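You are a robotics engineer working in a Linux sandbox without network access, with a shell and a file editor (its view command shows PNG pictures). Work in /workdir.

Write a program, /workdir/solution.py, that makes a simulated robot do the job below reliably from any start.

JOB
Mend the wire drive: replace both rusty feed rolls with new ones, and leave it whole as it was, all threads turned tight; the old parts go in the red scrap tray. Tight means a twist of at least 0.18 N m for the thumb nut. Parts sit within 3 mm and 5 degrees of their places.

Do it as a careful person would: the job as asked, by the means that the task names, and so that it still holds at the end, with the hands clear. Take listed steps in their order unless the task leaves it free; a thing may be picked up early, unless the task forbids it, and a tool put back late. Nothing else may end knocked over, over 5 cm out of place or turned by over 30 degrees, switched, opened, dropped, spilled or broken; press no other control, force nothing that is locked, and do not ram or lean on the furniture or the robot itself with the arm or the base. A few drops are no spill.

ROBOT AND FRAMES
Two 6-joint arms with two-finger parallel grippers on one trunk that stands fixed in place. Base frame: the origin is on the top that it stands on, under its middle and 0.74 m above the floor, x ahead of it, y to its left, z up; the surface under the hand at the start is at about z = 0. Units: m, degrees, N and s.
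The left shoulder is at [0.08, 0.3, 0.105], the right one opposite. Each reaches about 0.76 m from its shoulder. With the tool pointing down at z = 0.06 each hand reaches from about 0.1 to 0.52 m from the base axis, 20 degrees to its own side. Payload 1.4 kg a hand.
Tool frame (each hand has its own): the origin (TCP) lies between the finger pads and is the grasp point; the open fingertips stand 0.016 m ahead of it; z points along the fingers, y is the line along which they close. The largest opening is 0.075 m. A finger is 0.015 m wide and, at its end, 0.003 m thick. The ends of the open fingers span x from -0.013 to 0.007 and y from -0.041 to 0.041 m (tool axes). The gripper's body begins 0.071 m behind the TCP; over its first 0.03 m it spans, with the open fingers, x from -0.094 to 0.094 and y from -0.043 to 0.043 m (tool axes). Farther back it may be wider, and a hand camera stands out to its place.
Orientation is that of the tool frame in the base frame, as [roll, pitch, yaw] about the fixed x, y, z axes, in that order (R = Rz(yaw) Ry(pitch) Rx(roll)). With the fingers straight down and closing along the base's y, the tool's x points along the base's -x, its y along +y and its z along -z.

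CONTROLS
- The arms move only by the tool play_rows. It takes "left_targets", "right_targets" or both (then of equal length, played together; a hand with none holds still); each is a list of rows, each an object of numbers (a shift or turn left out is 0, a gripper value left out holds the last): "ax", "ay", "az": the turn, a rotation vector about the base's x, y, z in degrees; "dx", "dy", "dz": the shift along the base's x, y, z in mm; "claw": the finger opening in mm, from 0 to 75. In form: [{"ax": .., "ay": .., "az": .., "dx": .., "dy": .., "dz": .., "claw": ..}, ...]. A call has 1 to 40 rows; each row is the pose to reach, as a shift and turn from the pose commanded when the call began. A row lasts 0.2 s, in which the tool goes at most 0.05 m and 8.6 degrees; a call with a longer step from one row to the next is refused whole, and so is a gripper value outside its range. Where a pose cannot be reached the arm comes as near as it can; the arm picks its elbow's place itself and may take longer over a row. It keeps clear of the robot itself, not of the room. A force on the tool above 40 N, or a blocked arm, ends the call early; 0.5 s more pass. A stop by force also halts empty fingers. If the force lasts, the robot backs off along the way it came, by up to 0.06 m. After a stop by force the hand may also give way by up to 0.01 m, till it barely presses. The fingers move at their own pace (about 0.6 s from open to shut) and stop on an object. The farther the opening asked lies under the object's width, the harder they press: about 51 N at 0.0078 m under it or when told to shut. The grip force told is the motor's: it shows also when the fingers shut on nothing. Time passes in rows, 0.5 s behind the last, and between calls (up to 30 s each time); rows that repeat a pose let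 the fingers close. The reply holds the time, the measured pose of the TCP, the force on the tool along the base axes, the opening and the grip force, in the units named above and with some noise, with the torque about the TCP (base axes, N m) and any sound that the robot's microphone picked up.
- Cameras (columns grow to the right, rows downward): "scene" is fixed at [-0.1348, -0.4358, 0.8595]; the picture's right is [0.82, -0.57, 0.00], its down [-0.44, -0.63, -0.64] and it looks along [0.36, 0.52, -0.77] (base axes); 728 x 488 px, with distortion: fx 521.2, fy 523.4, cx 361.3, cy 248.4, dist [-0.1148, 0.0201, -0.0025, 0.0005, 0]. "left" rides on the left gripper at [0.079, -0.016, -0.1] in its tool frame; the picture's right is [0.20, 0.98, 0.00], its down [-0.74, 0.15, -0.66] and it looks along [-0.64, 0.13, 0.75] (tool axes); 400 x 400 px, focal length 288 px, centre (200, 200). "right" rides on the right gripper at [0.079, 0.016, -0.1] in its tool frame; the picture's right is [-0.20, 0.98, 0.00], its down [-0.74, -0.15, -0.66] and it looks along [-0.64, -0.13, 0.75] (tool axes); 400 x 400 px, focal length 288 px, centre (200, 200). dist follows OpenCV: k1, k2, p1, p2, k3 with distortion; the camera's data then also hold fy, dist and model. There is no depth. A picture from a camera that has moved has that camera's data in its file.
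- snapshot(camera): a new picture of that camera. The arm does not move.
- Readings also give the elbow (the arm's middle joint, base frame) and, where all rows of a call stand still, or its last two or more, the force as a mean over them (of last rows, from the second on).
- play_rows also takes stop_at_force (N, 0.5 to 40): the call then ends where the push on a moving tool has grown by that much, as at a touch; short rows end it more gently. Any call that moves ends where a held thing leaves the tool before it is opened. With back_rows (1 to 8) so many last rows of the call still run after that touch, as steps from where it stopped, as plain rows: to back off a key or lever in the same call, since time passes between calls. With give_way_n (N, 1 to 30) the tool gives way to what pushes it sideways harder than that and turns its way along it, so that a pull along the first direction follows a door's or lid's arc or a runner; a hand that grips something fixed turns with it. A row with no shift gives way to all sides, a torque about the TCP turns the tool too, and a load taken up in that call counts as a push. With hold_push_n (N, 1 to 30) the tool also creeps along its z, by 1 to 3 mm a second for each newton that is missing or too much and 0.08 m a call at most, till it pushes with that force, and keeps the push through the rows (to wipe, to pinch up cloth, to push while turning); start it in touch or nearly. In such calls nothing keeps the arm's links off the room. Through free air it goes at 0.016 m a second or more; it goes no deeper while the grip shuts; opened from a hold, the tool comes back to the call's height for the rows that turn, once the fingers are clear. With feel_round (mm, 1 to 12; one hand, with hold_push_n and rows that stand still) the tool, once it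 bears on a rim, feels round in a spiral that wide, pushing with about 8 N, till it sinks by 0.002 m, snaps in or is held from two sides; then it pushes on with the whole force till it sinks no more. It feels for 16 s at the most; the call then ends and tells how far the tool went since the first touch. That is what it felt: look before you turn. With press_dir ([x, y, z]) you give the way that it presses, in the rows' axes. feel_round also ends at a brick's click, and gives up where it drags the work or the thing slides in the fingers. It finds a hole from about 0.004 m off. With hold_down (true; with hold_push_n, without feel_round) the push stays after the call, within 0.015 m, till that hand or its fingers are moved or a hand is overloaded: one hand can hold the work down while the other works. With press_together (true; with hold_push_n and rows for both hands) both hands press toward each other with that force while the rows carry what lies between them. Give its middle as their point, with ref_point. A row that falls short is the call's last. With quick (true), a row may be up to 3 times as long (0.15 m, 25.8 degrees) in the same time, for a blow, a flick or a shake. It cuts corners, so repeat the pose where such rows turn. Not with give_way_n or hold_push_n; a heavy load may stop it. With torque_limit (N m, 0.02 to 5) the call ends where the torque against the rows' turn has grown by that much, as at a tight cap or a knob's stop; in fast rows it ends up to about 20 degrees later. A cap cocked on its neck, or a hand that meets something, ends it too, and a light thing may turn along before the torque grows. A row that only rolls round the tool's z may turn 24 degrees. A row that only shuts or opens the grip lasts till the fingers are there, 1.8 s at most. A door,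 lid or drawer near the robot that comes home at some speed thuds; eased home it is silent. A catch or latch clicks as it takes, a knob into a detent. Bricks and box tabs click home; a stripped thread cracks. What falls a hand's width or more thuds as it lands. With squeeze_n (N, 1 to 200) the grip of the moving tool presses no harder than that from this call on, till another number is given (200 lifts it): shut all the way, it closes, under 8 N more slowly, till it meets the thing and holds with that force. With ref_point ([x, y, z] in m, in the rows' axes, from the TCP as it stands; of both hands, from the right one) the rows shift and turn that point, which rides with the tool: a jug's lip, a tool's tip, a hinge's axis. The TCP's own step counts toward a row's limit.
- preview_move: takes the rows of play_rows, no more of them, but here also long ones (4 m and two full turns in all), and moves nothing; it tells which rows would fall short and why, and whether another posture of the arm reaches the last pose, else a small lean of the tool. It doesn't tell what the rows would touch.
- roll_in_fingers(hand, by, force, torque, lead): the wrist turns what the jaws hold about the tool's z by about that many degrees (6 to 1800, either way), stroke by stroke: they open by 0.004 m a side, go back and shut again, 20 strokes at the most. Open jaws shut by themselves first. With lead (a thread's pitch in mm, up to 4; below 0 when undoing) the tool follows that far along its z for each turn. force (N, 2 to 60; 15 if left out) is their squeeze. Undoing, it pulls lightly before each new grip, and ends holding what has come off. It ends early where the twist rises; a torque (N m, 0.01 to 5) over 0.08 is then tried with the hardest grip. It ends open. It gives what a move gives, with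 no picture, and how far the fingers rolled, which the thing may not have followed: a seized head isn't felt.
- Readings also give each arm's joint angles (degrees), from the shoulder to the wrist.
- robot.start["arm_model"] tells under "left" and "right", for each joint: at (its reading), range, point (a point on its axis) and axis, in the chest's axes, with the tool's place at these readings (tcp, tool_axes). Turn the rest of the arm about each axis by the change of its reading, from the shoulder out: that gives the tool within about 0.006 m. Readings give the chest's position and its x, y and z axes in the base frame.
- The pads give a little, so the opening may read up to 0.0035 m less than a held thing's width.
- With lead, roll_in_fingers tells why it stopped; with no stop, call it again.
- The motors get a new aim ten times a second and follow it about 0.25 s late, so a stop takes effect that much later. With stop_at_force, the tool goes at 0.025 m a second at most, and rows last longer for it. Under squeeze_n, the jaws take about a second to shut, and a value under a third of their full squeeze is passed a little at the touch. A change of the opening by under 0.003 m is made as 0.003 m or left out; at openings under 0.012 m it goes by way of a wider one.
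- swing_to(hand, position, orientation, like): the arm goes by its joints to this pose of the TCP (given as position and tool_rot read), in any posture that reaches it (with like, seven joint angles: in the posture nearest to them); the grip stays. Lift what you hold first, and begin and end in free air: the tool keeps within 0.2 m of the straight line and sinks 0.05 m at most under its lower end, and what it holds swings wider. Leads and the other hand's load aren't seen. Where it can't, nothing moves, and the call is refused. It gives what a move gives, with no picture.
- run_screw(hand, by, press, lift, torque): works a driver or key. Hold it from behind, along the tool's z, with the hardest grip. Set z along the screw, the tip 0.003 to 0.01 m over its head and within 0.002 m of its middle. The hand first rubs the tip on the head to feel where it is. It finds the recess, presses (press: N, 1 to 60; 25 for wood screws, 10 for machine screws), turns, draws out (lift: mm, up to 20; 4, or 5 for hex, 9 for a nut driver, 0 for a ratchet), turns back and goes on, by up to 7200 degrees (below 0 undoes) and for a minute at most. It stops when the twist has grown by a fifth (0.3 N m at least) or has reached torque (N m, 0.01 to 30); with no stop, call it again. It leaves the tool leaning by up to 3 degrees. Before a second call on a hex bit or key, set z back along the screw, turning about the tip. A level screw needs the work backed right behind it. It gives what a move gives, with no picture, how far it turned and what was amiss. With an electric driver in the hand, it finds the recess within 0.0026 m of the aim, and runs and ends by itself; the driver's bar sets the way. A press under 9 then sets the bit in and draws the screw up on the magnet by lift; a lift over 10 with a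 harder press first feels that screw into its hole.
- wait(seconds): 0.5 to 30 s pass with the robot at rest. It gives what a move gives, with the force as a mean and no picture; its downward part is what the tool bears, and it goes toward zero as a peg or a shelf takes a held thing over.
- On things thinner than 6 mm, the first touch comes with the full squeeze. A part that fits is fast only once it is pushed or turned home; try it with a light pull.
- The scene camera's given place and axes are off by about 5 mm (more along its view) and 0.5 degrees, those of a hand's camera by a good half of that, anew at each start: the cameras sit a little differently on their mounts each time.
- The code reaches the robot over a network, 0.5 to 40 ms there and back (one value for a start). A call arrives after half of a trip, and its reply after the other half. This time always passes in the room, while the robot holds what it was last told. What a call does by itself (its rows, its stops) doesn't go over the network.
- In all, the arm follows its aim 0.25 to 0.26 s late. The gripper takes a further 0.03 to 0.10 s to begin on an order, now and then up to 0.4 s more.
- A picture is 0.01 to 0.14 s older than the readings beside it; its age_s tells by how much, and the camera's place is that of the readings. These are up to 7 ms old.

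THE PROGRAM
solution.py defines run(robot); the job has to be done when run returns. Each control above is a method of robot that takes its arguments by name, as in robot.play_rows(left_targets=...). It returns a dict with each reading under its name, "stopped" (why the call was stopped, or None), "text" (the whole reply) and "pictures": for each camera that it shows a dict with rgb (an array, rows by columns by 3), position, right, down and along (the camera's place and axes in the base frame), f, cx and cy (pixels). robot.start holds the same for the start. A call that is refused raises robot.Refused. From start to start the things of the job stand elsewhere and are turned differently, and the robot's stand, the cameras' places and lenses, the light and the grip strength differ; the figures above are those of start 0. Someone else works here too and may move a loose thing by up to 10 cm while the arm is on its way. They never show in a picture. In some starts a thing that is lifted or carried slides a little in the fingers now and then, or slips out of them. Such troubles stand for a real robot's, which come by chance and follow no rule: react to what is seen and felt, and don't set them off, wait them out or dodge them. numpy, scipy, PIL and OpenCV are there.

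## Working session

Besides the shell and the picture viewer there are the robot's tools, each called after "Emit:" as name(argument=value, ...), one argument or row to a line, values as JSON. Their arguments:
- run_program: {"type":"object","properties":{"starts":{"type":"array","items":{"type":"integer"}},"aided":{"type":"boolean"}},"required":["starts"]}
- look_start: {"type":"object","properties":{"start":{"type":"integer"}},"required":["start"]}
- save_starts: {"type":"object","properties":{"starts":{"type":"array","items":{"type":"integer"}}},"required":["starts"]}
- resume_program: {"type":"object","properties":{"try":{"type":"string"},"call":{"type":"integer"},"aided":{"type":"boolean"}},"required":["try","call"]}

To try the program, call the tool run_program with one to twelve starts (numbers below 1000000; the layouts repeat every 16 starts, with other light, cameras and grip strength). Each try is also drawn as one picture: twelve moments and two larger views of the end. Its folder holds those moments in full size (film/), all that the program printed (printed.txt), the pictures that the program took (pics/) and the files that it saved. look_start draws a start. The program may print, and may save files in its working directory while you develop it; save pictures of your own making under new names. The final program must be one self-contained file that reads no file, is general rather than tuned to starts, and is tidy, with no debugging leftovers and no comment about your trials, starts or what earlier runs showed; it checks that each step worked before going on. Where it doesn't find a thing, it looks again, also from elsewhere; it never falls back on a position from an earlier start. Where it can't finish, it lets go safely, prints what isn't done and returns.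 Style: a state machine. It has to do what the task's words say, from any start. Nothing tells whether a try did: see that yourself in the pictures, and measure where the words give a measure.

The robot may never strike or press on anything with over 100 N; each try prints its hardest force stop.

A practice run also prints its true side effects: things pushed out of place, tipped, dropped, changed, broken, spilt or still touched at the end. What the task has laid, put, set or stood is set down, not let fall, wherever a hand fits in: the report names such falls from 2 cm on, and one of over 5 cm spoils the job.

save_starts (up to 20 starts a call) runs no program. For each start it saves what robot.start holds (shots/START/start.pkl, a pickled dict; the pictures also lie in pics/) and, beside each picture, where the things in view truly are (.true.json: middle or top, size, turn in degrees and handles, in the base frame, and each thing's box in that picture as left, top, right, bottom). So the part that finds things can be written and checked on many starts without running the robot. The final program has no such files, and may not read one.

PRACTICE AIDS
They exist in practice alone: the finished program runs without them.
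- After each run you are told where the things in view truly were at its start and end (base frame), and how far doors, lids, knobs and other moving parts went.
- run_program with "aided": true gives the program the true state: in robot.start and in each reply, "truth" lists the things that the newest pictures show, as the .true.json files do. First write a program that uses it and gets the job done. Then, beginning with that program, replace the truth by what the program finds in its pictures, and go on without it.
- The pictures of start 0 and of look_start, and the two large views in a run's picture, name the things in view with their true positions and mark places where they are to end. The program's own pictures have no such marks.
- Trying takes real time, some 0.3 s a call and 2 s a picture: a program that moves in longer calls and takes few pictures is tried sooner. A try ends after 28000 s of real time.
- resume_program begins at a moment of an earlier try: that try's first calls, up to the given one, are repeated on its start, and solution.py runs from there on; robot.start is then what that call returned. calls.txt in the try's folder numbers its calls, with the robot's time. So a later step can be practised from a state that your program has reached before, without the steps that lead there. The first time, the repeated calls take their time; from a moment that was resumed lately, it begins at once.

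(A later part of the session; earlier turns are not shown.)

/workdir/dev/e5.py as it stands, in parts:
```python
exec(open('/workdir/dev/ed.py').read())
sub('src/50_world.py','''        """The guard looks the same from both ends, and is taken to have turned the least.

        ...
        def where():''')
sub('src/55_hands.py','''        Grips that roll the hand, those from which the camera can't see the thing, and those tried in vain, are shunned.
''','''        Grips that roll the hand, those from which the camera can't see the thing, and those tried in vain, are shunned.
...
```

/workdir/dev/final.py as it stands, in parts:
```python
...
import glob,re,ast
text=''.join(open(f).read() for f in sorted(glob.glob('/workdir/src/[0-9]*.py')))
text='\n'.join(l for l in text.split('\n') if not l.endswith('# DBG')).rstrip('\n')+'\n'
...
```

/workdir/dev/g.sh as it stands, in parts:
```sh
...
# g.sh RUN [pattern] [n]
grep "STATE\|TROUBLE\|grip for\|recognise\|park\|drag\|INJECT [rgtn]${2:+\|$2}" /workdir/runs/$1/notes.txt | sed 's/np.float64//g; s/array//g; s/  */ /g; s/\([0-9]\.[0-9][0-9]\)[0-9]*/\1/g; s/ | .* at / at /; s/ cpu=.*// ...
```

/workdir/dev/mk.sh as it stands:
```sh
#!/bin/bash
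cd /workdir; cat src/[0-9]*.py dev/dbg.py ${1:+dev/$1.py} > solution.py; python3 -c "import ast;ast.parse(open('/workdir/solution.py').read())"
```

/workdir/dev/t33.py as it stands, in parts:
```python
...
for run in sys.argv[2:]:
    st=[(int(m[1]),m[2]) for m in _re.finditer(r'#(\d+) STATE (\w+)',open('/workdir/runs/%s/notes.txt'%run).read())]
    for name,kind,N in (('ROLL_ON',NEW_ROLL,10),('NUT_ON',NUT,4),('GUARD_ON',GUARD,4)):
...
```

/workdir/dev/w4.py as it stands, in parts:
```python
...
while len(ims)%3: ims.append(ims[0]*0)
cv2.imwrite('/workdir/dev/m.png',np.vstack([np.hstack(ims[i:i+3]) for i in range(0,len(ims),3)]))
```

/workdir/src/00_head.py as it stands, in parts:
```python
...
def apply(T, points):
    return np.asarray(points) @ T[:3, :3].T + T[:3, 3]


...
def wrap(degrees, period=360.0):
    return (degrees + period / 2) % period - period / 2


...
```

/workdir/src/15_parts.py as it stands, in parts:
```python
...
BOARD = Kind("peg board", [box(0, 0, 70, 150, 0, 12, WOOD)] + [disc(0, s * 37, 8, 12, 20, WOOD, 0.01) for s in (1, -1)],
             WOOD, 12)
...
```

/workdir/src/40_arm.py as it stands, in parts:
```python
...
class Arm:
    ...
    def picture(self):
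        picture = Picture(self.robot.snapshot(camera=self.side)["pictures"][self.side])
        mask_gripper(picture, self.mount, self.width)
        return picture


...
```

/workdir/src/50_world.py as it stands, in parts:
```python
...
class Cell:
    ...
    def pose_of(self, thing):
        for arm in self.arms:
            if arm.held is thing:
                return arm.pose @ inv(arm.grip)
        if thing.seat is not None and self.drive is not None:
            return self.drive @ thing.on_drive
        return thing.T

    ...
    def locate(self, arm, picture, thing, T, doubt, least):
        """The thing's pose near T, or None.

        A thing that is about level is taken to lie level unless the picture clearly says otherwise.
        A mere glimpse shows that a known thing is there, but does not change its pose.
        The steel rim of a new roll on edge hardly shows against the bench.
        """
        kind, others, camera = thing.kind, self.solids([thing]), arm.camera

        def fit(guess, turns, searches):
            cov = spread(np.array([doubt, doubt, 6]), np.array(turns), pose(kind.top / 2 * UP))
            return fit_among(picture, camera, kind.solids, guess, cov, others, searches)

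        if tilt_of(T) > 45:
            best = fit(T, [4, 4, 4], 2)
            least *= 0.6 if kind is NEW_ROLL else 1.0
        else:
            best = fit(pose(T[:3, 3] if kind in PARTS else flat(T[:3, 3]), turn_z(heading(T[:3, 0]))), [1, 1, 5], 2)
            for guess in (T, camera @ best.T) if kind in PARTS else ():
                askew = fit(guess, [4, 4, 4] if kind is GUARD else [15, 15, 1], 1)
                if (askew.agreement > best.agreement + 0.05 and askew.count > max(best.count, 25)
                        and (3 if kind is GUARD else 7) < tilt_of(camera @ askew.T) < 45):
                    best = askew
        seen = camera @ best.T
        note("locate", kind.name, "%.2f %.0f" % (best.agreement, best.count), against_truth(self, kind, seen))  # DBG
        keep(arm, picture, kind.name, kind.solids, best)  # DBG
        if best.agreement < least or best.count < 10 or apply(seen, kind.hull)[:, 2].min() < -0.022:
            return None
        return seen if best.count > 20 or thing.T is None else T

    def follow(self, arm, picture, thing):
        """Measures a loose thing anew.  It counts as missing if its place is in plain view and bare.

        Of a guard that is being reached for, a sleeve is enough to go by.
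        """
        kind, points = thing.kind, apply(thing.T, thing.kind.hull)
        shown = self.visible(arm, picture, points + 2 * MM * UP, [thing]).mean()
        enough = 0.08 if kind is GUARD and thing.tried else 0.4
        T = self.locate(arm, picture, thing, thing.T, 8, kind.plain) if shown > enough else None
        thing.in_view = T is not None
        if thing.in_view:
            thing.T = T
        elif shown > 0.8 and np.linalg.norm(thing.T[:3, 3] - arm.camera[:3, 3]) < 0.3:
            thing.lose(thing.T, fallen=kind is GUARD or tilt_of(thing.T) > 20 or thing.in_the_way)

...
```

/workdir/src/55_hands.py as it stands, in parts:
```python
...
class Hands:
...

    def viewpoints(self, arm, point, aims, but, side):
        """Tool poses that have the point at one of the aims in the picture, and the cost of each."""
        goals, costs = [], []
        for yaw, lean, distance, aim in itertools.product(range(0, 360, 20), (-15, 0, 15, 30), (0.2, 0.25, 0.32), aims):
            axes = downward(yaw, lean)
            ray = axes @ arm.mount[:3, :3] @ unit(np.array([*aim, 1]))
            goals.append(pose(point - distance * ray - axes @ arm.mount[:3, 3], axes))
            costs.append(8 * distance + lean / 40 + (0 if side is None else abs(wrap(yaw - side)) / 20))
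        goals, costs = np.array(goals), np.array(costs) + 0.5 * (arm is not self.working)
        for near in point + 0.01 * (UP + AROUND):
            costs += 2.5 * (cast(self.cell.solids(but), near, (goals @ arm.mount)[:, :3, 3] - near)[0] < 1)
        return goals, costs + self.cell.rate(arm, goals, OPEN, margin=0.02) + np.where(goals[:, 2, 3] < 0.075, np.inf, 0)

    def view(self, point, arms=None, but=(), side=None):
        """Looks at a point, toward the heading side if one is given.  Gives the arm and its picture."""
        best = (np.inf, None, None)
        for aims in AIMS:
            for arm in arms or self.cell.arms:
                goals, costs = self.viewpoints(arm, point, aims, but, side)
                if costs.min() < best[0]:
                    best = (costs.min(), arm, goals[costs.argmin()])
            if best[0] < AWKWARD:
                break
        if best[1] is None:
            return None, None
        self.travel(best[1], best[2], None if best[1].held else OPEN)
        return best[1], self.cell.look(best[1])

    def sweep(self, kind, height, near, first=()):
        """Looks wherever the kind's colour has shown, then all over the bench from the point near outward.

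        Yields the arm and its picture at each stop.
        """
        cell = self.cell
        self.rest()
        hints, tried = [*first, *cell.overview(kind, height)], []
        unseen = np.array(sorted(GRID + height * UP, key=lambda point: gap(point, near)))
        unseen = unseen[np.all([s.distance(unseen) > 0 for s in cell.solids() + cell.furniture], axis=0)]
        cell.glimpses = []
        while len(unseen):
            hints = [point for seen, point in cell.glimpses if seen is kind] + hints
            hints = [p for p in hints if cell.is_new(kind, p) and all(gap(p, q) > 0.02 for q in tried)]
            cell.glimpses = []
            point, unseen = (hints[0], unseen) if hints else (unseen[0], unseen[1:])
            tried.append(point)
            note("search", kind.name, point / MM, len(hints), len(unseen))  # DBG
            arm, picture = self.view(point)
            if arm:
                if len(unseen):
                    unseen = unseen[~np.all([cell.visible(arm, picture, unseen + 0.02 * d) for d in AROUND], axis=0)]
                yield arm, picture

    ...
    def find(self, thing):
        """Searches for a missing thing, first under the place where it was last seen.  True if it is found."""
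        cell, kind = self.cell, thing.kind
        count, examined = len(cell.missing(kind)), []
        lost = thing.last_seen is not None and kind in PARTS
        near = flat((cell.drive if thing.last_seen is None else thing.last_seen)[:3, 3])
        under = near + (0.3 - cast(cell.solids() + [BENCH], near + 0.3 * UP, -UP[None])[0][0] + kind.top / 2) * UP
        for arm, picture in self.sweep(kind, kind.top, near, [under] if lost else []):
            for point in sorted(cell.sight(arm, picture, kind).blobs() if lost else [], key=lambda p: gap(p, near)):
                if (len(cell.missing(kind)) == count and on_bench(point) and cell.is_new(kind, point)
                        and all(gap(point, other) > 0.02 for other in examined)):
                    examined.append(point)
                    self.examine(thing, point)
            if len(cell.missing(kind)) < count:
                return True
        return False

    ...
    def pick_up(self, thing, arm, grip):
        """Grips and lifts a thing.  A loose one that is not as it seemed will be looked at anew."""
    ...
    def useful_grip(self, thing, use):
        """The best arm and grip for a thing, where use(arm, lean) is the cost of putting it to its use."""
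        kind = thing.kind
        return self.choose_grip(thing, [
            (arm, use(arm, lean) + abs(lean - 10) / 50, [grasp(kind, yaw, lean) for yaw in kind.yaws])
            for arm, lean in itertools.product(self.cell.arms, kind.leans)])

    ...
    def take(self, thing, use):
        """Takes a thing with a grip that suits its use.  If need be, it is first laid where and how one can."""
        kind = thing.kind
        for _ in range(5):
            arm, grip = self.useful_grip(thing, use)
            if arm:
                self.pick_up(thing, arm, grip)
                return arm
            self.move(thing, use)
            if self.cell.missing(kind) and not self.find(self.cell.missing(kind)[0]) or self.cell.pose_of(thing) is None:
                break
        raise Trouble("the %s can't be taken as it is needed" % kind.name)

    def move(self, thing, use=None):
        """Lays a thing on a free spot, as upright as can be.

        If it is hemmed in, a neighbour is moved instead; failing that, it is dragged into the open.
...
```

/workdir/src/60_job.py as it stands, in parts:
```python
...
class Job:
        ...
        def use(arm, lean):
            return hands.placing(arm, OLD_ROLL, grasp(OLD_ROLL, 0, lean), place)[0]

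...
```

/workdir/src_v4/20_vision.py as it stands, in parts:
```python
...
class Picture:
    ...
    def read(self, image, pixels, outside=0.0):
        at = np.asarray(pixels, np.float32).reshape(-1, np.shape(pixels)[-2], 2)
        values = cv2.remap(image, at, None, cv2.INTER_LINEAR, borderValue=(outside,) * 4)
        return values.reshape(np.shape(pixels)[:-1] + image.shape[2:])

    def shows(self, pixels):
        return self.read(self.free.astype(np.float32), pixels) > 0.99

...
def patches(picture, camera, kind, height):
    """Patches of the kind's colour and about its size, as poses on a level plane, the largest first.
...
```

View /workdir/dev/m1.png

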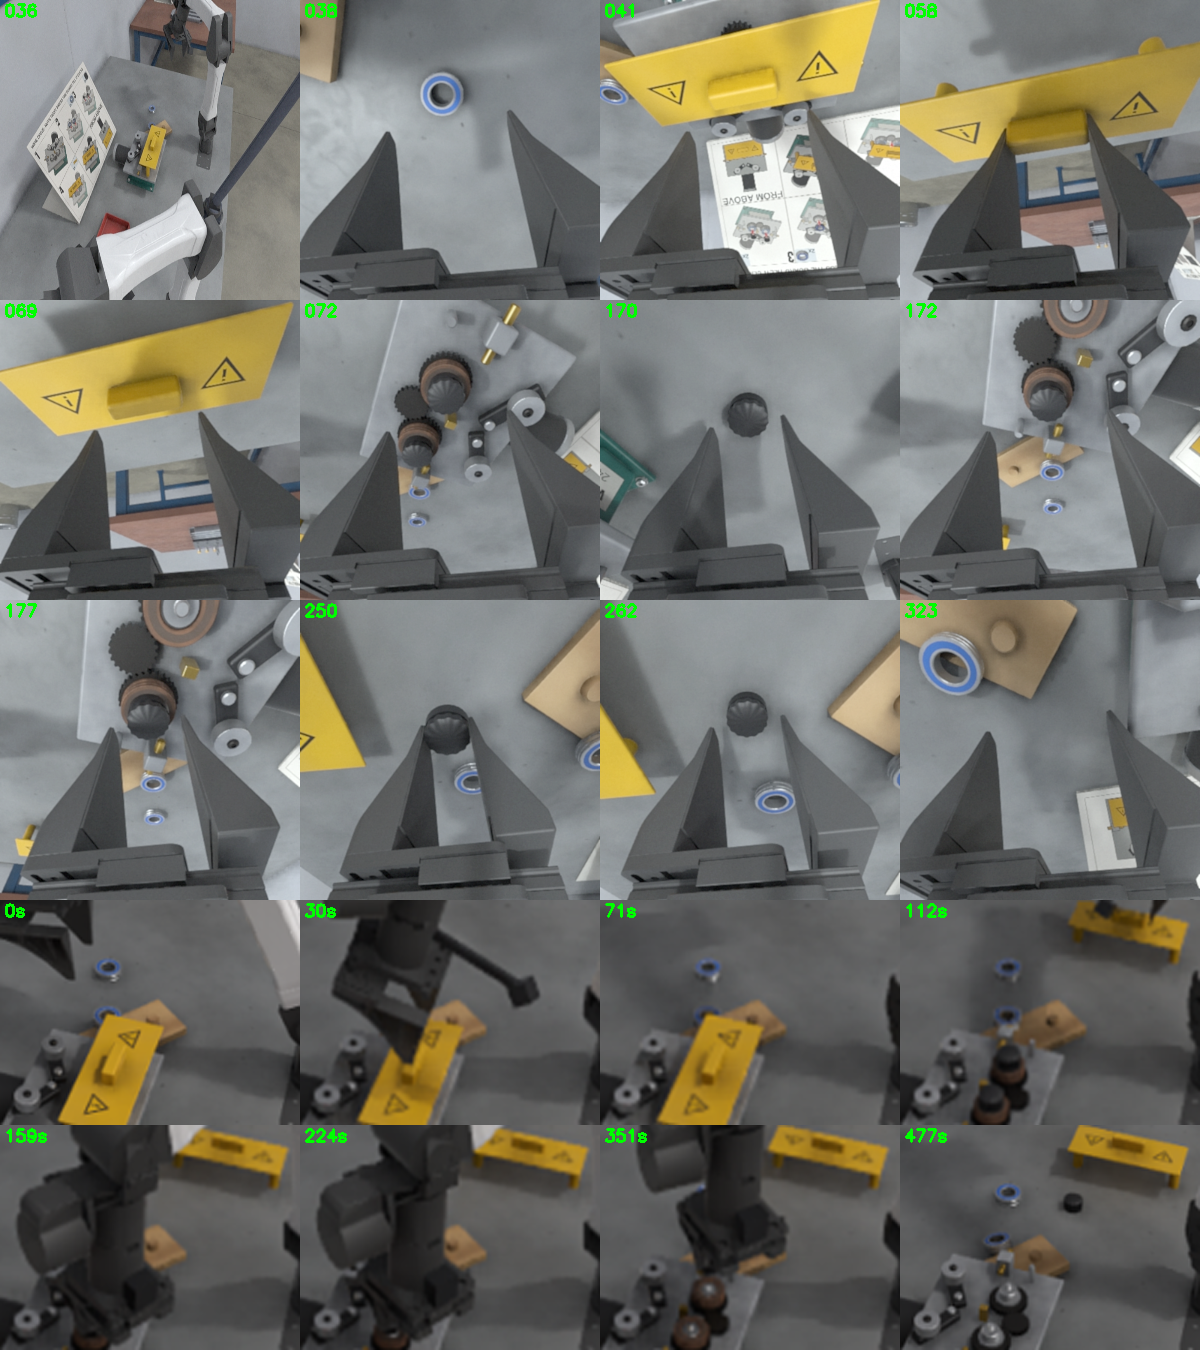

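```bash
cd /workdir; grep "STATE\|TROUBLE\|locate new roll\|locate peg\|grip for new" runs/055_start221/notes.txt | grep -v "at \[39\|at \[38" | awk '{k=substr($1,2)+0} k<345' | sed 's/np.float64//g; s/  */ /g' | cut -c1-150; sed -n 283,302p runs/054_start221/calls.txt | tr '\n' ';'; cat src/45_plan.py src/30_hand.py
```

```text
#0 STATE PREPARE t=0 cpu=0
#0 STATE FIND_DRIVE t=0 cpu=0
#13 locate new roll 0.79 30 at [ 339.9 -306.5 8.1] tilt 0 err [-17.1 -6.5 -9.9] t0
#16 locate peg board 0.80 15 at [ 310.1 -326.3 19.8] tilt 0 err [-11.9 -35.3 9.8] t0
#18 locate new roll 0.75 14 at [ 345.5 -305.7 10.6] tilt 0 err [-11.5 -5.7 -7.4] t0
#20 STATE FIND_PARTS t=52 cpu=9
#24 STATE FIND_PARTS t=62 cpu=10
#28 locate peg board 0.10 12 at [ 303.7 -334.1 9.4] tilt 0 err [-18.3 -43.1 -0.6] t0
#28 locate new roll 0.84 54 at [ 374.8 -413.3 0.5] tilt 0 err [-18.2 2.7 -5.5] t0
#28 STATE GUARD_OFF t=71 cpu=11
#30 locate new roll 0.83 23 at [ 346.2 -306.3 10.6] tilt 0 err [-10.8 -6.3 -7.4] t0
#39 locate new roll 0.76 22 at [ 346.2 -306.7 11.8] tilt 0 err [-10.8 -6.7 -6.2] t0
#50 STATE NUT_OFF t=106 cpu=17
#52 locate new roll 0.81 14 at [ 345.7 -308.6 12.9] tilt 0 err [-11.3 -8.6 -5.1] t0
#147 STATE NUT_OFF t=240 cpu=23
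#149 locate new roll 0.83 21 at [ 347.3 -306.3 11.3] tilt 0 err [-9.7 -6.3 -6.7] t0
#149 locate peg board 0.15 12 at [ 311.8 -324.9 20.3] tilt 1 err [-10.2 -33.9 10.3] t0
#154 locate new roll 0.83 22 at [ 347.8 -306.4 11.4] tilt 0 err [-9.2 -6.4 -6.6] t0
#154 locate new roll 0.79 31 at [ 378.4 -418.6 3.9] tilt 0 err [-14.6 -2.6 -2.1] t0
#154 locate peg board 0.14 7 at [ 327.9 -325.3 12.1] tilt 0 err [ 5.9 -34.3 2.1] t0
#232 STATE SCRAP_ROLL t=367 cpu=30
#256 STATE SCRAP_ROLL t=403 cpu=35
#258 locate new roll 0.75 8 at [ 350.3 -306.8 12.5] tilt 0 err [-6.7 -6.8 -5.5] t0
#258 locate peg board 0.41 23 at [ 317.1 -334.7 13.9] tilt 1 err [ -4.9 -43.7 3.9] t0
#262 locate peg board 0.64 21 at [ 317.4 -336.1 13.8] tilt 1 err [ -4.6 -45.1 3.8] t0
#268 locate peg board 0.53 17 at [ 317.5 -338.5 12.1] tilt 0 err [ -4.5 -47.5 2.1] t0
#280 STATE ROLL_ON t=434 cpu=41
#280 grip for new roll 5.133979721085399 ('right', 'rel lean 10', 'world lean 10', 'heading 51', 0.04)
#283 locate new roll 0.45 31 at [ 349.8 -296.2 10.4] tilt 9 err [-7.2 3.8 -7.6] t0
#283 locate peg board 0.17 23 at [ 329.5 -331. 12.8] tilt 0 err [ 7.5 -40. 2.8] t0
#283 TROUBLE ROLL_ON the new roll can't be made out
#283 STATE RECOVER t=446 cpu=43
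#287 locate peg board 0.19 21 at [ 320.7 -340.5 13. ] tilt 0 err [ -1.3 -49.5 3. ] t0
#287 STATE FIND_PARTS t=450 cpu=44
#291 locate new roll 0.84 47 at [ 378.5 -418.6 1.6] tilt 0 err [-14.5 -2.6 -4.4] t0
#291 locate peg board 0.34 50 at [ 315.2 -345.1 13.2] tilt 0 err [ -6.8 -54.1 3.2] t0
#291 locate peg board 0.76 98 at [ 309.2 -289.3 10. ] tilt 0 err [-12.8 1.7 -0. ] t0
#293 locate new roll 0.85 45 at [ 378.6 -419. 1.1] tilt 0 err [-14.4 -3. -4.9] t0
#293 locate peg board 0.76 102 at [ 309.3 -288.9 10.3] tilt 0 err [-12.7 2.1 0.3] t0
#295 locate new roll 0.85 47 at [ 382.1 -419.7 1.2] tilt 0 err [-10.9 -3.7 -4.8] t0
#295 locate peg board 0.76 114 at [ 310.6 -289.7 9.4] tilt 1 err [-11.4 1.3 -0.6] t0
#297 locate peg board 0.75 137 at [ 311.1 -291.2 8.6] tilt 1 err [-10.9 -0.2 -1.4] t0
#297 STATE ROLL_ON t=472 cpu=51
#297 grip for new roll 3.538598691114678 ('right', 'rel lean 0', 'world lean 2', 'heading -96', 0.04)
#299 locate new roll 0.75 71 at [ 345.5 -301.7 13.7] tilt 0 err [-11.5 -1.7 -4.3] t0
#299 locate new roll 0.85 26 at [ 379.4 -420.6 2.4] tilt 0 err [-13.6 -4.6 -3.6] t0
#299 locate peg board 0.79 100 at [ 310.9 -290.3 8.4] tilt 1 err [-11.1 0.7 -1.6] t0
#303 locate new roll 0.78 83 at [ 345.5 -302.9 14.3] tilt 0 err [-11.5 -2.9 -3.7] t0
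#303 locate peg board 0.79 106 at [ 310.3 -291.9 8.5] tilt 1 err [-11.7 -0.9 -1.5] t0
#308 locate peg board 0.83 99 at [ 311.8 -290.2 9. ] tilt 1 err [-11.2 0.8 -1. ] t0
#331 STATE ROLL_ON t=517 cpu=59
#331 grip for new roll 3.4577257312965712 ('right', 'rel lean 10', 'world lean 10', 'heading -50', 0.04)
#333 locate new roll 0.84 71 at [ 382.9 -419.3 1.9] tilt 0 err [-10.1 -3.3 -4.1] t0
#337 locate new roll 0.83 79 at [ 382.7 -419.5 2.4] tilt 0 err [-10.3 -3.5 -3.6] t0
283 457.6 s play_rows;284 457.6 s snapshot;285 459.3 s play_rows;286 460.2 s play_rows;287 460.9 s play_rows;288 462.7 s play_rows;289 463.4 s play_rows;290 464.1 s play_rows;291 464.8 s play_rows;292 465.6 s play_rows;293 466.3 s play_rows;294 467.0 s play_rows;295 467.7 s play_rows;296 468.4 s play_rows;297 471.2 s play_rows;298 471.9 s play_rows;299 473.4 s play_rows;300 476.8 s play_rows;301 476.8 s snapshot;302 481.7 s play_rows;# ---------------------------------------------------------------------------
# Planning
# ---------------------------------------------------------------------------

def clearance(poses, hull, obstacles):
    """For each tool pose: the least room left beyond what is needed, and how cramped it is.

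    More is needed far from the fingertips, and deep down beside a tall obstacle.
    """
    points = apply_all(poses, hull)
    needed = 0.06 * np.maximum(np.linalg.norm(hull - PINCH, axis=1) - 0.025, 0)
    least, cramped = np.ones(len(poses)), np.zeros(len(poses))
    low, high = points.min((0, 1)), points.max((0, 1))
    for solid in obstacles:
        middle = solid.frame[:3, 3]
        near = np.linalg.norm(solid.size) + 0.06
        if gap(np.clip(middle, low, high), middle) < near and low[2] < middle[2] + near:
            room = solid.distance(points) - needed - 0.06 * np.clip(middle[2] - points[..., 2], 0, 0.08)
            least = np.minimum(least, room.min(1))
            cramped += np.exp(-np.maximum(room, -0.01) / (0.003 + needed)).max(1) ** 2
    return least, np.sqrt(cramped)


def past_mast(arm, swings, reach):
    """How near an arm comes to the robot's mast when it is swung inward by swings and reaches that far."""
    foot, ways = np.abs(arm.foot[:2]) * [1, -1], np.c_[np.cos(swings), np.sin(swings)]
    return np.linalg.norm(foot + np.clip(-ways @ foot, 0, reach - 0.05)[:, None] * ways, axis=1)


def rate(arm, goals, hull, obstacles, margin=0.0):
    """The cost of each tool pose as a place to work and to rise from (inf if it won't do)."""
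    goals = np.asarray(goals)
    postures, miss = arm.solve(goals, arm.chain.home)
    cost = np.full(len(goals), np.inf)
    fits = np.flatnonzero(miss < 0.3 * MM)
    if len(fits):
        goals, postures = goals[fits], postures[fits]
        raised_miss = arm.solve(pose(0.035 * UP) @ goals, postures)[1]
        room, cramped = clearance(goals, hull, obstacles)
        joints = np.degrees(postures - arm.offsets)
        spare = np.minimum(joints - np.degrees(arm.chain.limits[0]), np.degrees(arm.chain.limits[1]) - joints)
        strain = (np.exp(-spare / 4).sum(1) + (np.maximum(joints[:, 2] - 90, 0) / 55) ** 4
                  + ((joints[:, 4] - 90) / 100) ** 2 + (joints[:, 5] / 200) ** 2)
        reach = np.linalg.norm((goals[:, :3, 3] - arm.foot)[:, :2], axis=1)
        strain += np.exp((0.085 - past_mast(arm, postures[:, 0], reach)) / 0.006) + np.exp((0.12 - reach) / 0.008)
        total = 4 * cramped + strain + raised_miss / 0.007 + (reach / 0.45) ** 4
        cost[fits] = np.where((room > margin) & (raised_miss < 17 * MM), total, np.inf)
    return cost


def swing(a, b):
    n = int(np.ceil(np.degrees(np.abs(b - a).max()) / 6)) + 1
    return np.linspace(a, b, n + 1)[1:]


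def find_way(arm, start, end, hull, obstacles, give):
    """Postures that lead from start to end: up, round by the joints, and down.  None if there is no room.

    The way may use up as much as give of the room that is kept to spare.
    """
    ends = arm.chain.forward(np.array([start, end]))[0]

    def climb(k, height):
        rise = max(0.0, height - ends[k][2, 3])
        seed = (start, end)[k]
        return np.vstack([seed, arm.solve(between(ends[k], shifted(ends[k], rise * UP), 0.02), seed, 4.0)[0]])

    best = (np.inf, None)
    allowed = min(0.0, clearance(ends, hull, obstacles)[0].min() - 2 * MM) - give
    for height in (0.0, 0.07, 0.11, 0.15, 0.18, 0.21, 0.24):
        up, down = climb(0, height), climb(1, height)[::-1]
        turned = np.r_[up[-1, :5], down[0, 5]], np.r_[down[0, :5], up[-1, 5]]
        for via in (None,) + turned:
            across = swing(up[-1], down[0]) if via is None else np.vstack([swing(up[-1], via), swing(via, down[0])])
            way = np.vstack([up[1:], across, down[1:]])
            poses = arm.chain.forward(way)[0]
            room = clearance(poses, hull, obstacles)[0]
            travel = np.linalg.norm(np.diff(poses[:, :2, 3], axis=0, prepend=ends[:1, :2, 3]), axis=1)
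            travel += 0.1 * np.abs(np.diff(way[:, 5], prepend=start[5]))
            cost = 0.002 * len(way) + 30 * travel @ np.exp(-np.maximum(room, -0.02) / 0.008)
            if room.min() > allowed and cost < best[0]:
                best = (cost, way)
    return best[1]


# ---------------------------------------------------------------------------
# The gripper, as its own camera sees it
# ---------------------------------------------------------------------------

# Outline of a finger in the tool frame (mm; y from the finger's inner face outward).
FINGER = np.array([[-46.94, 2.01, -32.0], [-17.94, 0.19, 1.15], [-4.6, 0.0, 14.95],
                   [6.06, 1.78, 19.64], [6.01, 7.71, -12.46], [6.48, 17.9, -38.0]])
FINGER_SAMPLES = (20, 5, 2, 9, 14)
FINGER_SHADOW = np.array([[-60.0, 1.0, -47.0], [-17.9, 0.2, 1.2], [-4.6, 0.0, 15.0], [5.0, 1.8, 17.0],
                          [6.0, 7.7, -12.5], [7.0, 33.0, -60.0], [-60.0, 33.0, -71.0]])
BODY_EDGE = np.array([[-20.0, 150.0, -51.0], [-20.0, -150.0, -51.0]])


def nominal_mount(side):
    """The hand camera's pose in the tool frame, as drawn."""
    s = 1 if side == "left" else -1
    axes = [[s * 0.203, -0.7385, -0.643], [0.9792, s * 0.153, s * 0.1333], [0.0, -0.6567, 0.7542]]
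    return pose([0.0787, -s * 0.0164, -0.1003], Rotation.from_matrix(axes).as_matrix())


def finger_points(outline, sign, opening):
    return outline * [1, sign, 1] * MM + [0, sign * opening / 2, 0]


def measure_mount(picture, side, opening):
    """The camera's true pose in the tool frame, from the outlines of the open fingers."""
    points, tangents = [], []
    for sign in (1, -1):
        corners = finger_points(FINGER, sign, opening)
        for a, b, n in zip(corners, corners[1:], FINGER_SAMPLES):
            points.append(a + np.outer((np.arange(n) + 0.8) / (n + 0.6), b - a))
            tangents.append(np.tile(unit(b - a) * sign, (n, 1)))
    points, tangents = np.vstack(points), np.vstack(tangents)
    guess, cov = inv(nominal_mount(side)), spread(2.5, 0.4, nominal_mount(side))
    fit = Fit(guess)
    for reach, sigmas in ((24, (12, 10, 8, 6, 5, 4)), (10, (4, 3, 3, 2)), (6, (1.5, 1, 1))):
        seen = apply(fit.T, points)
        along = picture.project(seen + 1e-4 * tangents @ fit.T[:3, :3].T) - picture.project(seen)
        edges = Edges(picture, seen, unit(along)[:, ::-1] * [1, -1], np.tile([0.5, 0, 0], (len(seen), 1)),
                      np.ones(len(seen)), reach)
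        fit = settle(picture, edges, fit.T, guess, cov, sigmas)
    return inv(fit.T), fit.agreement


def mask_gripper(picture, mount, opening):
    """Takes the pixels that show the gripper itself out of the picture."""
    covered = np.zeros(picture.free.shape, np.uint8)

    def pixels(points):
        return picture.project(apply(inv(mount), points))

    shapes = [pixels(finger_points(FINGER_SHADOW, sign, opening)) for sign in (1, -1)]
    edge = pixels(BODY_EDGE * MM)
    shapes.append(np.vstack([edge, edge[::-1] + [0, 400]]))
    for shape in shapes:
        cv2.fillPoly(covered, [np.round(shape).astype(np.int32)], 1)
    picture.free = cv2.dilate(covered, np.ones((7, 7), np.uint8)) == 0
    picture.balance()


# The finger's sections (mm): z, least x, thickness.
FINGER_SECTIONS = ((16, -4, 3), (8, -12, 4), (0, -19, 5), (-12, -30, 8), (-25, -41, 13), (-38, -56, 20),
                   (-46, -68, 31), (-52, -92, 32), (-64, -92, 32))
PINCH = np.array([0.0, 0.0, 10.0]) * MM
TIP_CORNERS = np.array([[5.0, 0.0, 16.0], [-4.0, 0.0, 16.0]]) * MM


def hand_hull(mount, opening):
    """Points all over the hand, in the tool frame."""
    half = opening / MM / 2
    points = [(x, s * y, z) for z, least, thickness in FINGER_SECTIONS for s in (1, -1)
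              for x in np.linspace(least, 5.5, 2 + int(-least / 22)) for y in (half, half + thickness)]
    points += [(x, y, z) for x in (-92, -44, 5) for y in (-47, 0, 47) for z in (-56, -75)]
    points += [(-44 + 45 * np.cos(a), 35 * np.sin(a), z) for a in np.arange(8) * np.pi / 4 for z in (-100, -140, -180)]
    camera = mount[:3, 3] / MM + [6, 0, -8]
    points += [camera + [x, y, z] for x in (-17, 17) for y in (-15, 15) for z in (-17, 17)]
    points += [camera * [k, k, 1] for k in (0.2, 0.45, 0.7)]
    return np.array(points, float) * MM


def downward(yaw, lean=0.0):
    """Tool axes with the fingers down, pointing by lean toward the heading yaw, away from the camera."""
    return turn_z(yaw) @ turn([0, -np.radians(lean), 0]) @ np.diag([-1.0, 1.0, -1.0])


def touch(point, axes):
    """The tool's pose with the lowest part of its shut fingertips on a point."""
    corners = TIP_CORNERS @ axes.T
    return pose(point - corners[corners[:, 2] < corners[:, 2].min() + 0.5 * MM].mean(0), axes)


def pinching(point, axes):
    return pose(point - axes @ PINCH, axes)


def grasp(kind, yaw, lean):
    """The tool's pose in the frame of a thing that it grips."""
    axes = downward(yaw, lean)
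    return pinching((kind.tips_at - ((TIP_CORNERS - PINCH) @ axes.T)[:, 2].min()) * UP, axes)


def makeshift_grips(kind):
    """Grips for a thing that lies any way up, in groups, each with the turn that they leave to be made.

    Seen from below, the guard is taken by a sleeve; a round thing on edge may be taken by its faces.
    """
    yaws = (0, 180) if kind is GUARD else kind.yaws
    points = [np.array([0, s * PIN_Y, 14]) * MM for s in (1, -1)] if kind is GUARD else [kind.middle]
    for lean in range(-170, 181, 10):
        if -50 < lean < (90 if kind is GUARD else 50):
            yield abs(lean), [grasp(kind, yaw, lean) for yaw in yaws]
        elif kind is not GUARD or abs(lean) > 100:
            yield abs(lean), [pinching(point, downward(yaw, lean)) for yaw in yaws for point in points]
    if kind is not GUARD:
        yield 150, [pinching(kind.middle, turn_z(yaw) @ axes) for yaw in yaws for axes in (ALONG_Y, ALONG_Y.T)]


def span(kind, grip):
    """The width of a thing between the fingers."""
    if abs(grip[2, 1]) > 0.7:
        return kind.height + 2 * MM
    return SLEEVE * MM if abs(grip[1, 3]) > 0.05 else kind.width
```

```bash
cd /workdir; python3 - <<'E'
import cv2,numpy as np,glob,os
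d='/workdir/runs/054_start224/'
calls=[l.split() for l in open(d+'calls.txt') if 'snapshot' in l]
fs=[f for f in sorted(glob.glob(d+'pics/*.png'),key=lambda f:int(os.path.basename(f).split('_')[0])) if not os.path.basename(f).startswith('000')]
print(len(calls),len(fs))
print(' '.join('%d:%s:%s%s'%(i,c[0],c[1][:-2],f[-9:-4].strip('_0123456789')[0]) for i,(c,f) in enumerate(zip(calls,fs))))
E
```

```text
145 145
0:5:12s 1:7:17l 2:9:22l 3:11:28l 4:13:33l 5:16:45r 6:18:49r 7:20:52r 8:22:58s 9:24:64l 10:26:72l 11:28:80l 12:30:86l 13:33:101r 14:35:104r 15:37:108r 16:41:124l 17:45:140r 18:47:149r 19:49:155r 20:52:164l 21:54:167l 22:56:172l 23:61:176l 24:66:183l 25:72:196l 26:74:199s 27:76:203l 28:78:207l 29:80:211l 30:82:218l 31:84:228l 32:88:231l 33:95:235l 34:98:237l 35:101:238l 36:104:240l 37:110:247l 38:112:255l 39:123:263l 40:125:269s 41:127:273l 42:129:277l 43:131:282l 44:133:286l 45:135:296l 46:138:298l 47:203:396l 48:205:405l 49:214:412l 50:217:420r 51:220:424r 52:288:525r 53:291:539r 54:303:548r 55:306:557l 56:310:561l 57:316:568l 58:318:575l 59:329:583l 60:331:590l 61:334:593l 62:339:600l 63:341:610l 64:352:618l 65:355:628r 66:363:634r 67:371:643r 68:377:650r 69:379:656s 70:381:663l 71:384:674r 72:386:678r 73:388:681r 74:392:694r 75:396:703r 76:398:717r 77:402:722r 78:406:728r 79:408:734s 80:410:737r 81:412:739r 82:414:743r 83:417:753r 84:419:761r 85:422:764r 86:430:772r 87:433:783r 88:437:786r 89:444:792r 90:451:797r 91:465:807r 92:467:813r 93:474:818r 94:476:819r 95:482:826r 96:484:831r 97:491:836r 98:494:838r 99:498:841r 100:514:853r 101:517:861l 102:522:865l 103:525:867l 104:528:868l 105:534:875l 106:536:882l 107:541:886l 108:545:888l 109:560:912l 110:564:915l 111:623:1012r 112:629:1016r 113:635:1023r 114:638:1034r 115:645:1040r 116:649:1042r 117:655:1046r 118:659:1049r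 119:674:1072r 120:681:1077r 121:744:1182l 122:748:1185l 123:752:1188l 124:755:1189l 125:757:1190l 126:761:1192l 127:769:1200l 128:771:1208l 129:781:1216l 130:783:1221s 131:785:1226l 132:787:1231l 133:789:1235l 134:791:1243l 135:793:1251l 136:798:1255l 137:805:1262l 138:808:1275l 139:815:1280l 140:818:1282l 141:838:1297l 142:840:1303l 143:846:1308l 144:866:1330l
```

View /workdir/runs/054_start224/film.png

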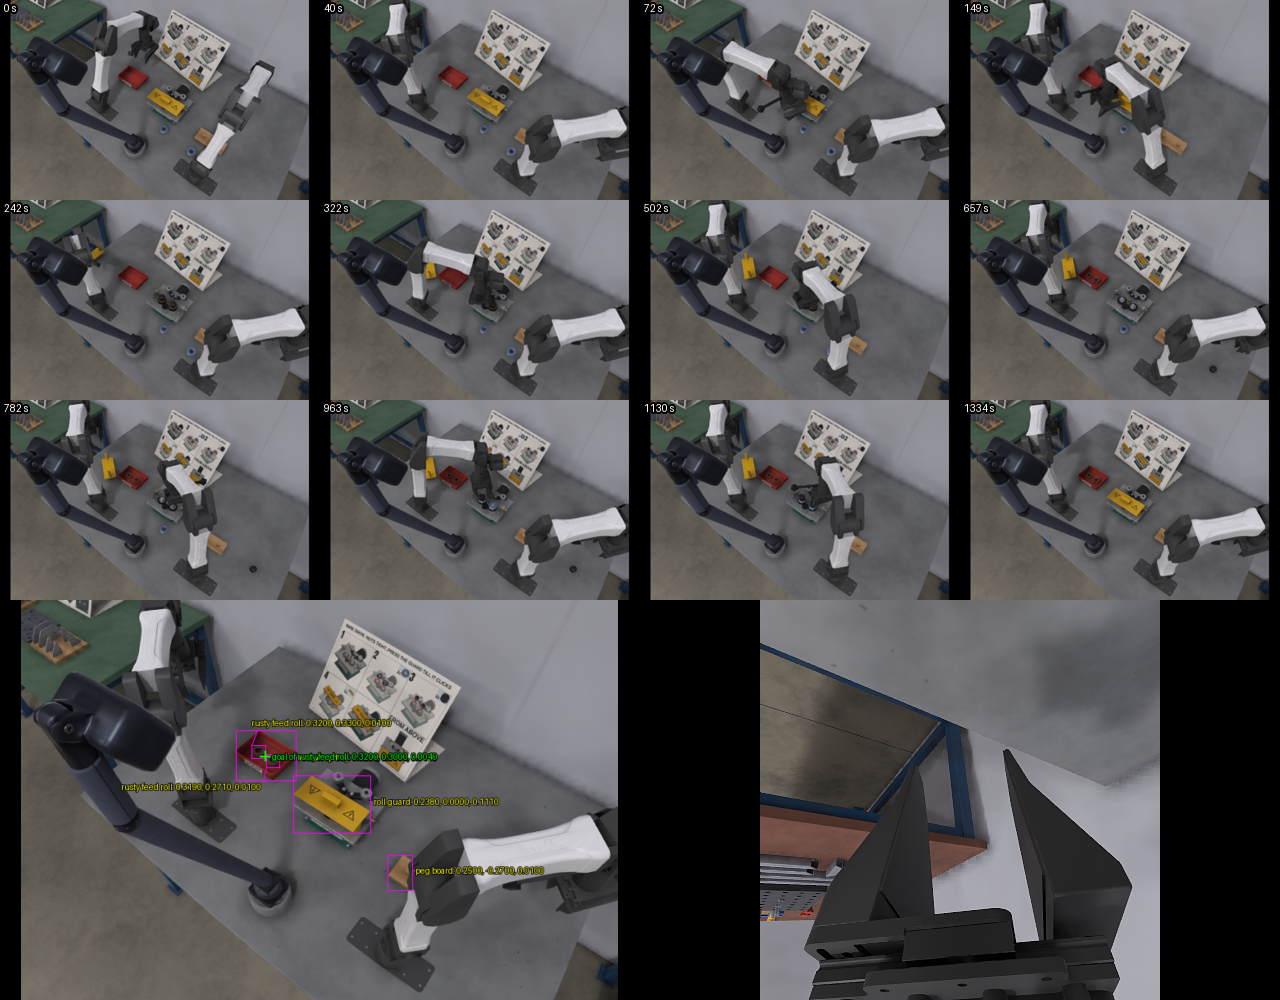

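```bash
cd /workdir; cat > dev/seq.py <<'E'
"""seq.py RUN cols size i j ... -> dev/m.png ; pictures by index"""
import cv2,numpy as np,glob,os,sys
d='/workdir/runs/%s/'%sys.argv[1]; cols,size=int(sys.argv[2]),int(sys.argv[3])
calls=[l.split() for l in open(d+'calls.txt') if 'snapshot' in l]
fs=[f for f in sorted(glob.glob(d+'pics/*.png'),key=lambda f:int(os.path.basename(f).split('_')[0])) if not os.path.basename(f).startswith('000')]
if len(sys.argv)==4: print(' '.join('%d:%s:%s%s'%(i,c[0],c[1][:-2],f[-9:-4].strip('_0123456789')[0]) for i,(c,f) in enumerate(zip(calls,fs)))); sys.exit()
ims=[]
for i in map(int,sys.argv[4:]):
    im=cv2.resize(cv2.imread(fs[i]),(size,size),interpolation=cv2.INTER_AREA); im=(255*(im/255.)**0.7).astype(np.uint8); cv2.putText(im,'%d #%s'%(i,calls[i][0]),(4,16),0,0.55,(0,255,0),2); ims.append(im)
while len(ims)%cols: ims.append(np.zeros_like(ims[0]))
cv2.imwrite('/workdir/dev/m.png',np.vstack([np.hstack(ims[i:i+cols]) for i in range(0,len(ims),cols)]))
E
python3 dev/seq.py 054_start224 5 256 67 68 70 71 72 73 74 75 76 77 78 80 81 82 83 84 85 86 87 88
```

```text
(no output)
```

View /workdir/dev/m.png

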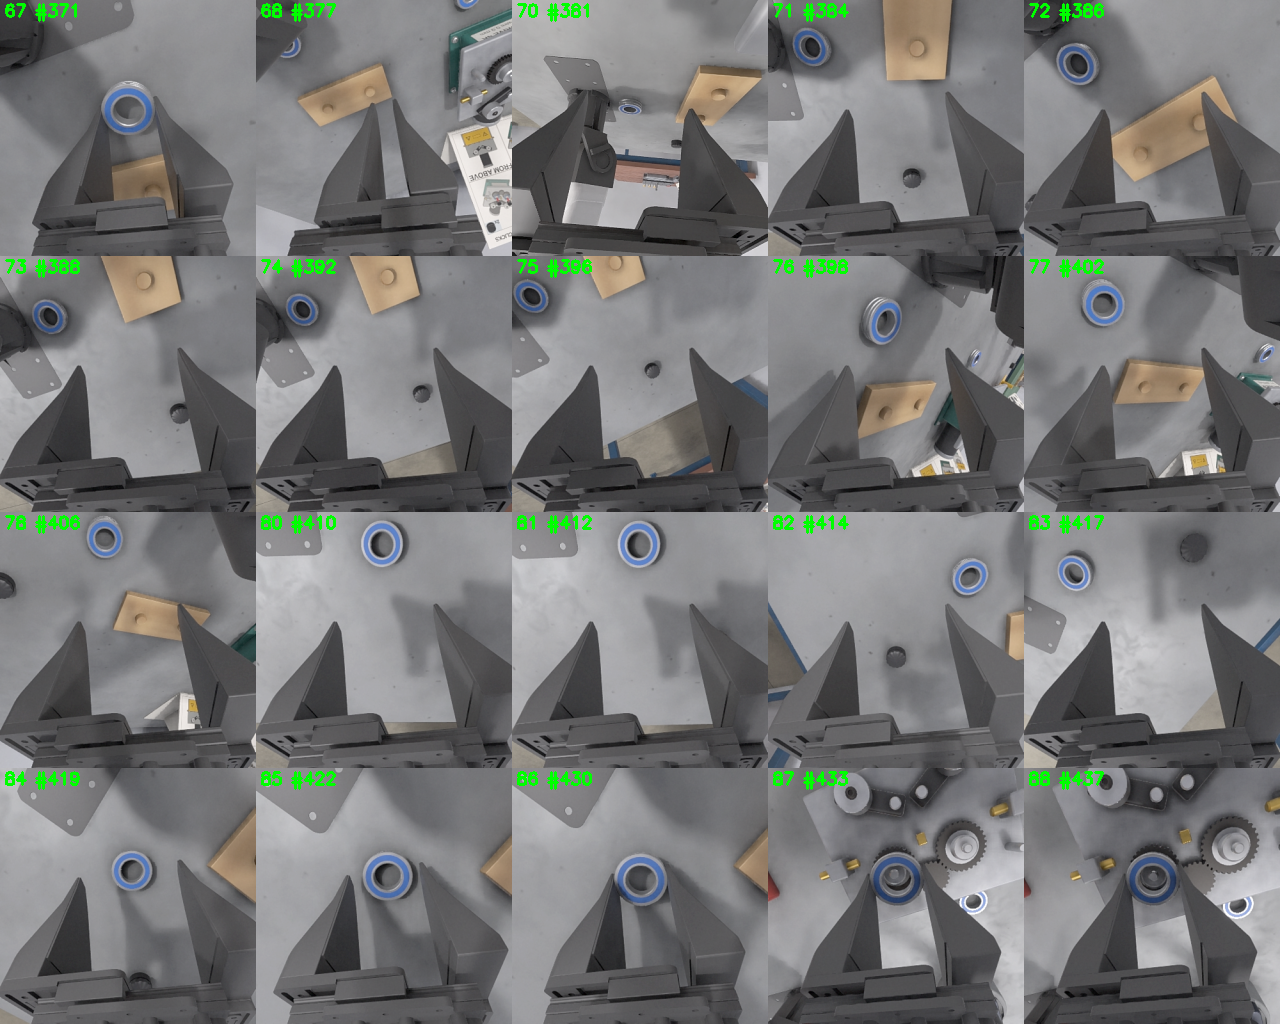

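```bash
cd /workdir; cat dev/ed.py; cp -r src src_v5; python3 - <<'E'
import re
def sub(f,a,b):
    p='/workdir/src/'+f; t=open(p).read(); assert t.count(a)==1,(f,a,t.count(a)); open(p,'w').write(t.replace(a,b))
# large things are viewed from farther off
sub('55_hands.py','''    def viewpoints(self, arm, point, aims, but, side):
        """Tool poses that have the point at one of the aims in the picture, and the cost of each."""''',
'''    def viewpoints(self, arm, point, aims, but, side, radius):
        """Tool poses that have the point at one of the aims in the picture, and the cost of each."""''')
sub('55_hands.py','''            costs.append(8 * distance + lean / 40 + (0 if side is None else abs(wrap(yaw - side)) / 20))''',
'''            costs.append(8 * distance + 50 * max(3.3 * radius - distance, 0) + lean / 40
                         + (0 if side is None else abs(wrap(yaw - side)) / 20))''')
sub('55_hands.py','''    def view(self, point, arms=None, but=(), side=None):
        """Looks at a point, toward the heading side if one is given.  Gives the arm and its picture."""''',
'''    def view(self, point, arms=None, but=(), side=None, radius=0.0):
        """Looks at a point and that far round it, toward the heading side if one is given.  Gives the arm and its picture."""''')
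sub('55_hands.py','self.viewpoints(arm, point, aims, but, side)\n','self.viewpoints(arm, point, aims, but, side, radius)\n')
sub('55_hands.py','''    def sweep(self, kind, height, near, first=()):''','''    def sweep(self, kind, height, near, first=(), radius=0.0):''')
sub('55_hands.py','''            arm, picture = self.view(point)
''','''            arm, picture = self.view(point, radius=radius)
''')
sub('55_hands.py','''self.sweep(kind, kind.top, near, [under] if lost else []):''','''self.sweep(kind, kind.top, near, [under] if lost else [], kind.radius):''')
# a close look before any makeshift
sub('55_hands.py','''        """Takes a thing with a grip that suits its use.  If need be, it is first laid where and how one can."""
        kind = thing.kind
        for _ in range(5):
            arm, grip = self.useful_grip(thing, use)
            if arm:
                self.pick_up(thing, arm, grip)
                return arm
            self.move(thing, use)
''','''        """Takes a thing with a grip that suits its use.

        If there is still none after a closer look, the thing is first laid where and how one can.
        """
        kind = thing.kind
        for attempt in range(8):
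            arm, grip = self.useful_grip(thing, use)
            if arm:
                self.pick_up(thing, arm, grip)
                return arm
            if attempt % 2:
                self.move(thing, use)
            else:
                self.view(apply(self.cell.pose_of(thing), kind.middle), but=[thing], radius=kind.radius)
''')
# the board is found anew where it does not fit
sub('50_world.py','''        return seen if best.count > 20 or thing.T is None else T
''','''        return seen if best.count > 20 or thing.T is None else thing.T
''')
sub('50_world.py','''        Of a guard that is being reached for, a sleeve is enough to go by.
''','''        Of a guard that is being reached for, a sleeve is enough to go by.
        The board may have been placed from a mere corner of it, so it is also tried where its colour shows.
''')
sub('50_world.py','''        T = self.locate(arm, picture, thing, thing.T, 8, kind.plain) if shown > enough else None
''','''        guesses = [thing.T] + (patches(picture, arm.camera, kind, kind.top)[:1] if kind is BOARD else [])
        poses = (self.locate(arm, picture, thing, guess, 8, kind.plain) for guess in guesses if shown > enough)
        T = next((T for T in poses if T is not None), None)
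''')
E
grep -n "def take" -A22 src/55_hands.py; cat dev/x9.py dev/x12.py
```

```text
def sub(p,a,b,n=1):
    p='/workdir/'+p; s=open(p).read(); assert a in s,(p,a); open(p,'w').write(s.replace(a,b) if n==0 else s.replace(a,b,n))
def between(p,a,b,new):
    p='/workdir/'+p; s=open(p).read(); i=s.index(a); j=s.index(b,i+1) if b else len(s); open(p,'w').write(s[:i]+new+s[j:])
271:    def take(self, thing, use):
272-        """Takes a thing with a grip that suits its use.
273-
274-        If there is still none after a closer look, the thing is first laid where and how one can.
275-        """
276-        kind = thing.kind
277-        for attempt in range(8):
278-            arm, grip = self.useful_grip(thing, use)
279-            if arm:
280-                self.pick_up(thing, arm, grip)
281-                return arm
282-            if attempt % 2:
283-                self.move(thing, use)
284-            else:
285-                self.view(apply(self.cell.pose_of(thing), kind.middle), but=[thing], radius=kind.radius)
286-            if self.cell.missing(kind) and not self.find(self.cell.missing(kind)[0]) or self.cell.pose_of(thing) is None:
287-                break
288-        raise Trouble("the %s can't be taken as it is needed" % kind.name)
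289-
290-    def move(self, thing, use=None):
291-        """Lays a thing on a free spot, as upright as can be.
292-
293-        If it is hemmed in, a neighbour is moved instead; failing that, it is dragged into the open.
def experiment(job):
    """Runs a few states only."""
    import os
    stop=[int(open('/workdir/dev/nstates.txt').read())]
    global checkpoint
    ck0=checkpoint
    def checkpoint(j):
        ck0(j); stop[0]-=1
        if stop[0]<0: raise SystemError('enough')
    if not hasattr(job.cell,'overviewed'): job.cell.overviewed=[]
    for t in job.cell.things:
        if not hasattr(t,'slipped'): t.slipped=False
    try: job.run()
    except SystemError: pass
import sys
def experiment(job):
    st=job.robot.start
    natural=False
    rng=np.random.default_rng(int(abs(st['left_position'][0])*1e5+abs(st['right_position'][2])*1e7))
    left=[0 if natural or st['t']>0.5 else 3]; pending=[None]
    note('INJECT budget',left[0])
    _play,_lift=Arm.play,Hands.lift
    def lift(self,arm,thing,height,grip):
        pending[0]=None
        if left[0] and rng.random()<(0.15 if thing.kind is NUT else 0.5): pending[0]=('go',int(rng.integers(3,15)))
        _lift(self,arm,thing,height,grip)
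    def play(self,postures,claw=None,**options):
        if SPY[0].last['t']>2600+st['t']: raise SystemError('time cap')
        if pending[0] and self.held and sys._getframe(1).f_code.co_name==pending[0][0]:
            mode,frac=pending[0]; pending[0]=None; left[0]-=1
            _play(self,postures[:max(1,min(frac,len(postures)-1))])
            held=self.held; note('INJECT',held.kind.name,mode,job.cell.pose_of(held)[:3,3]/MM)
            self.held=None; self.stay(claw=min(OPEN,self.width+0.012)); self.stay(claw=0); self.held=held
            raise Trouble('injected slip')
        _play(self,postures,claw,**options)
    Arm.play,Hands.lift=play,lift
    try: job.run()
    except SystemError: print('time cap')
```

```bash
cd /workdir; dev/mk.sh
```

```text
(no output)
```

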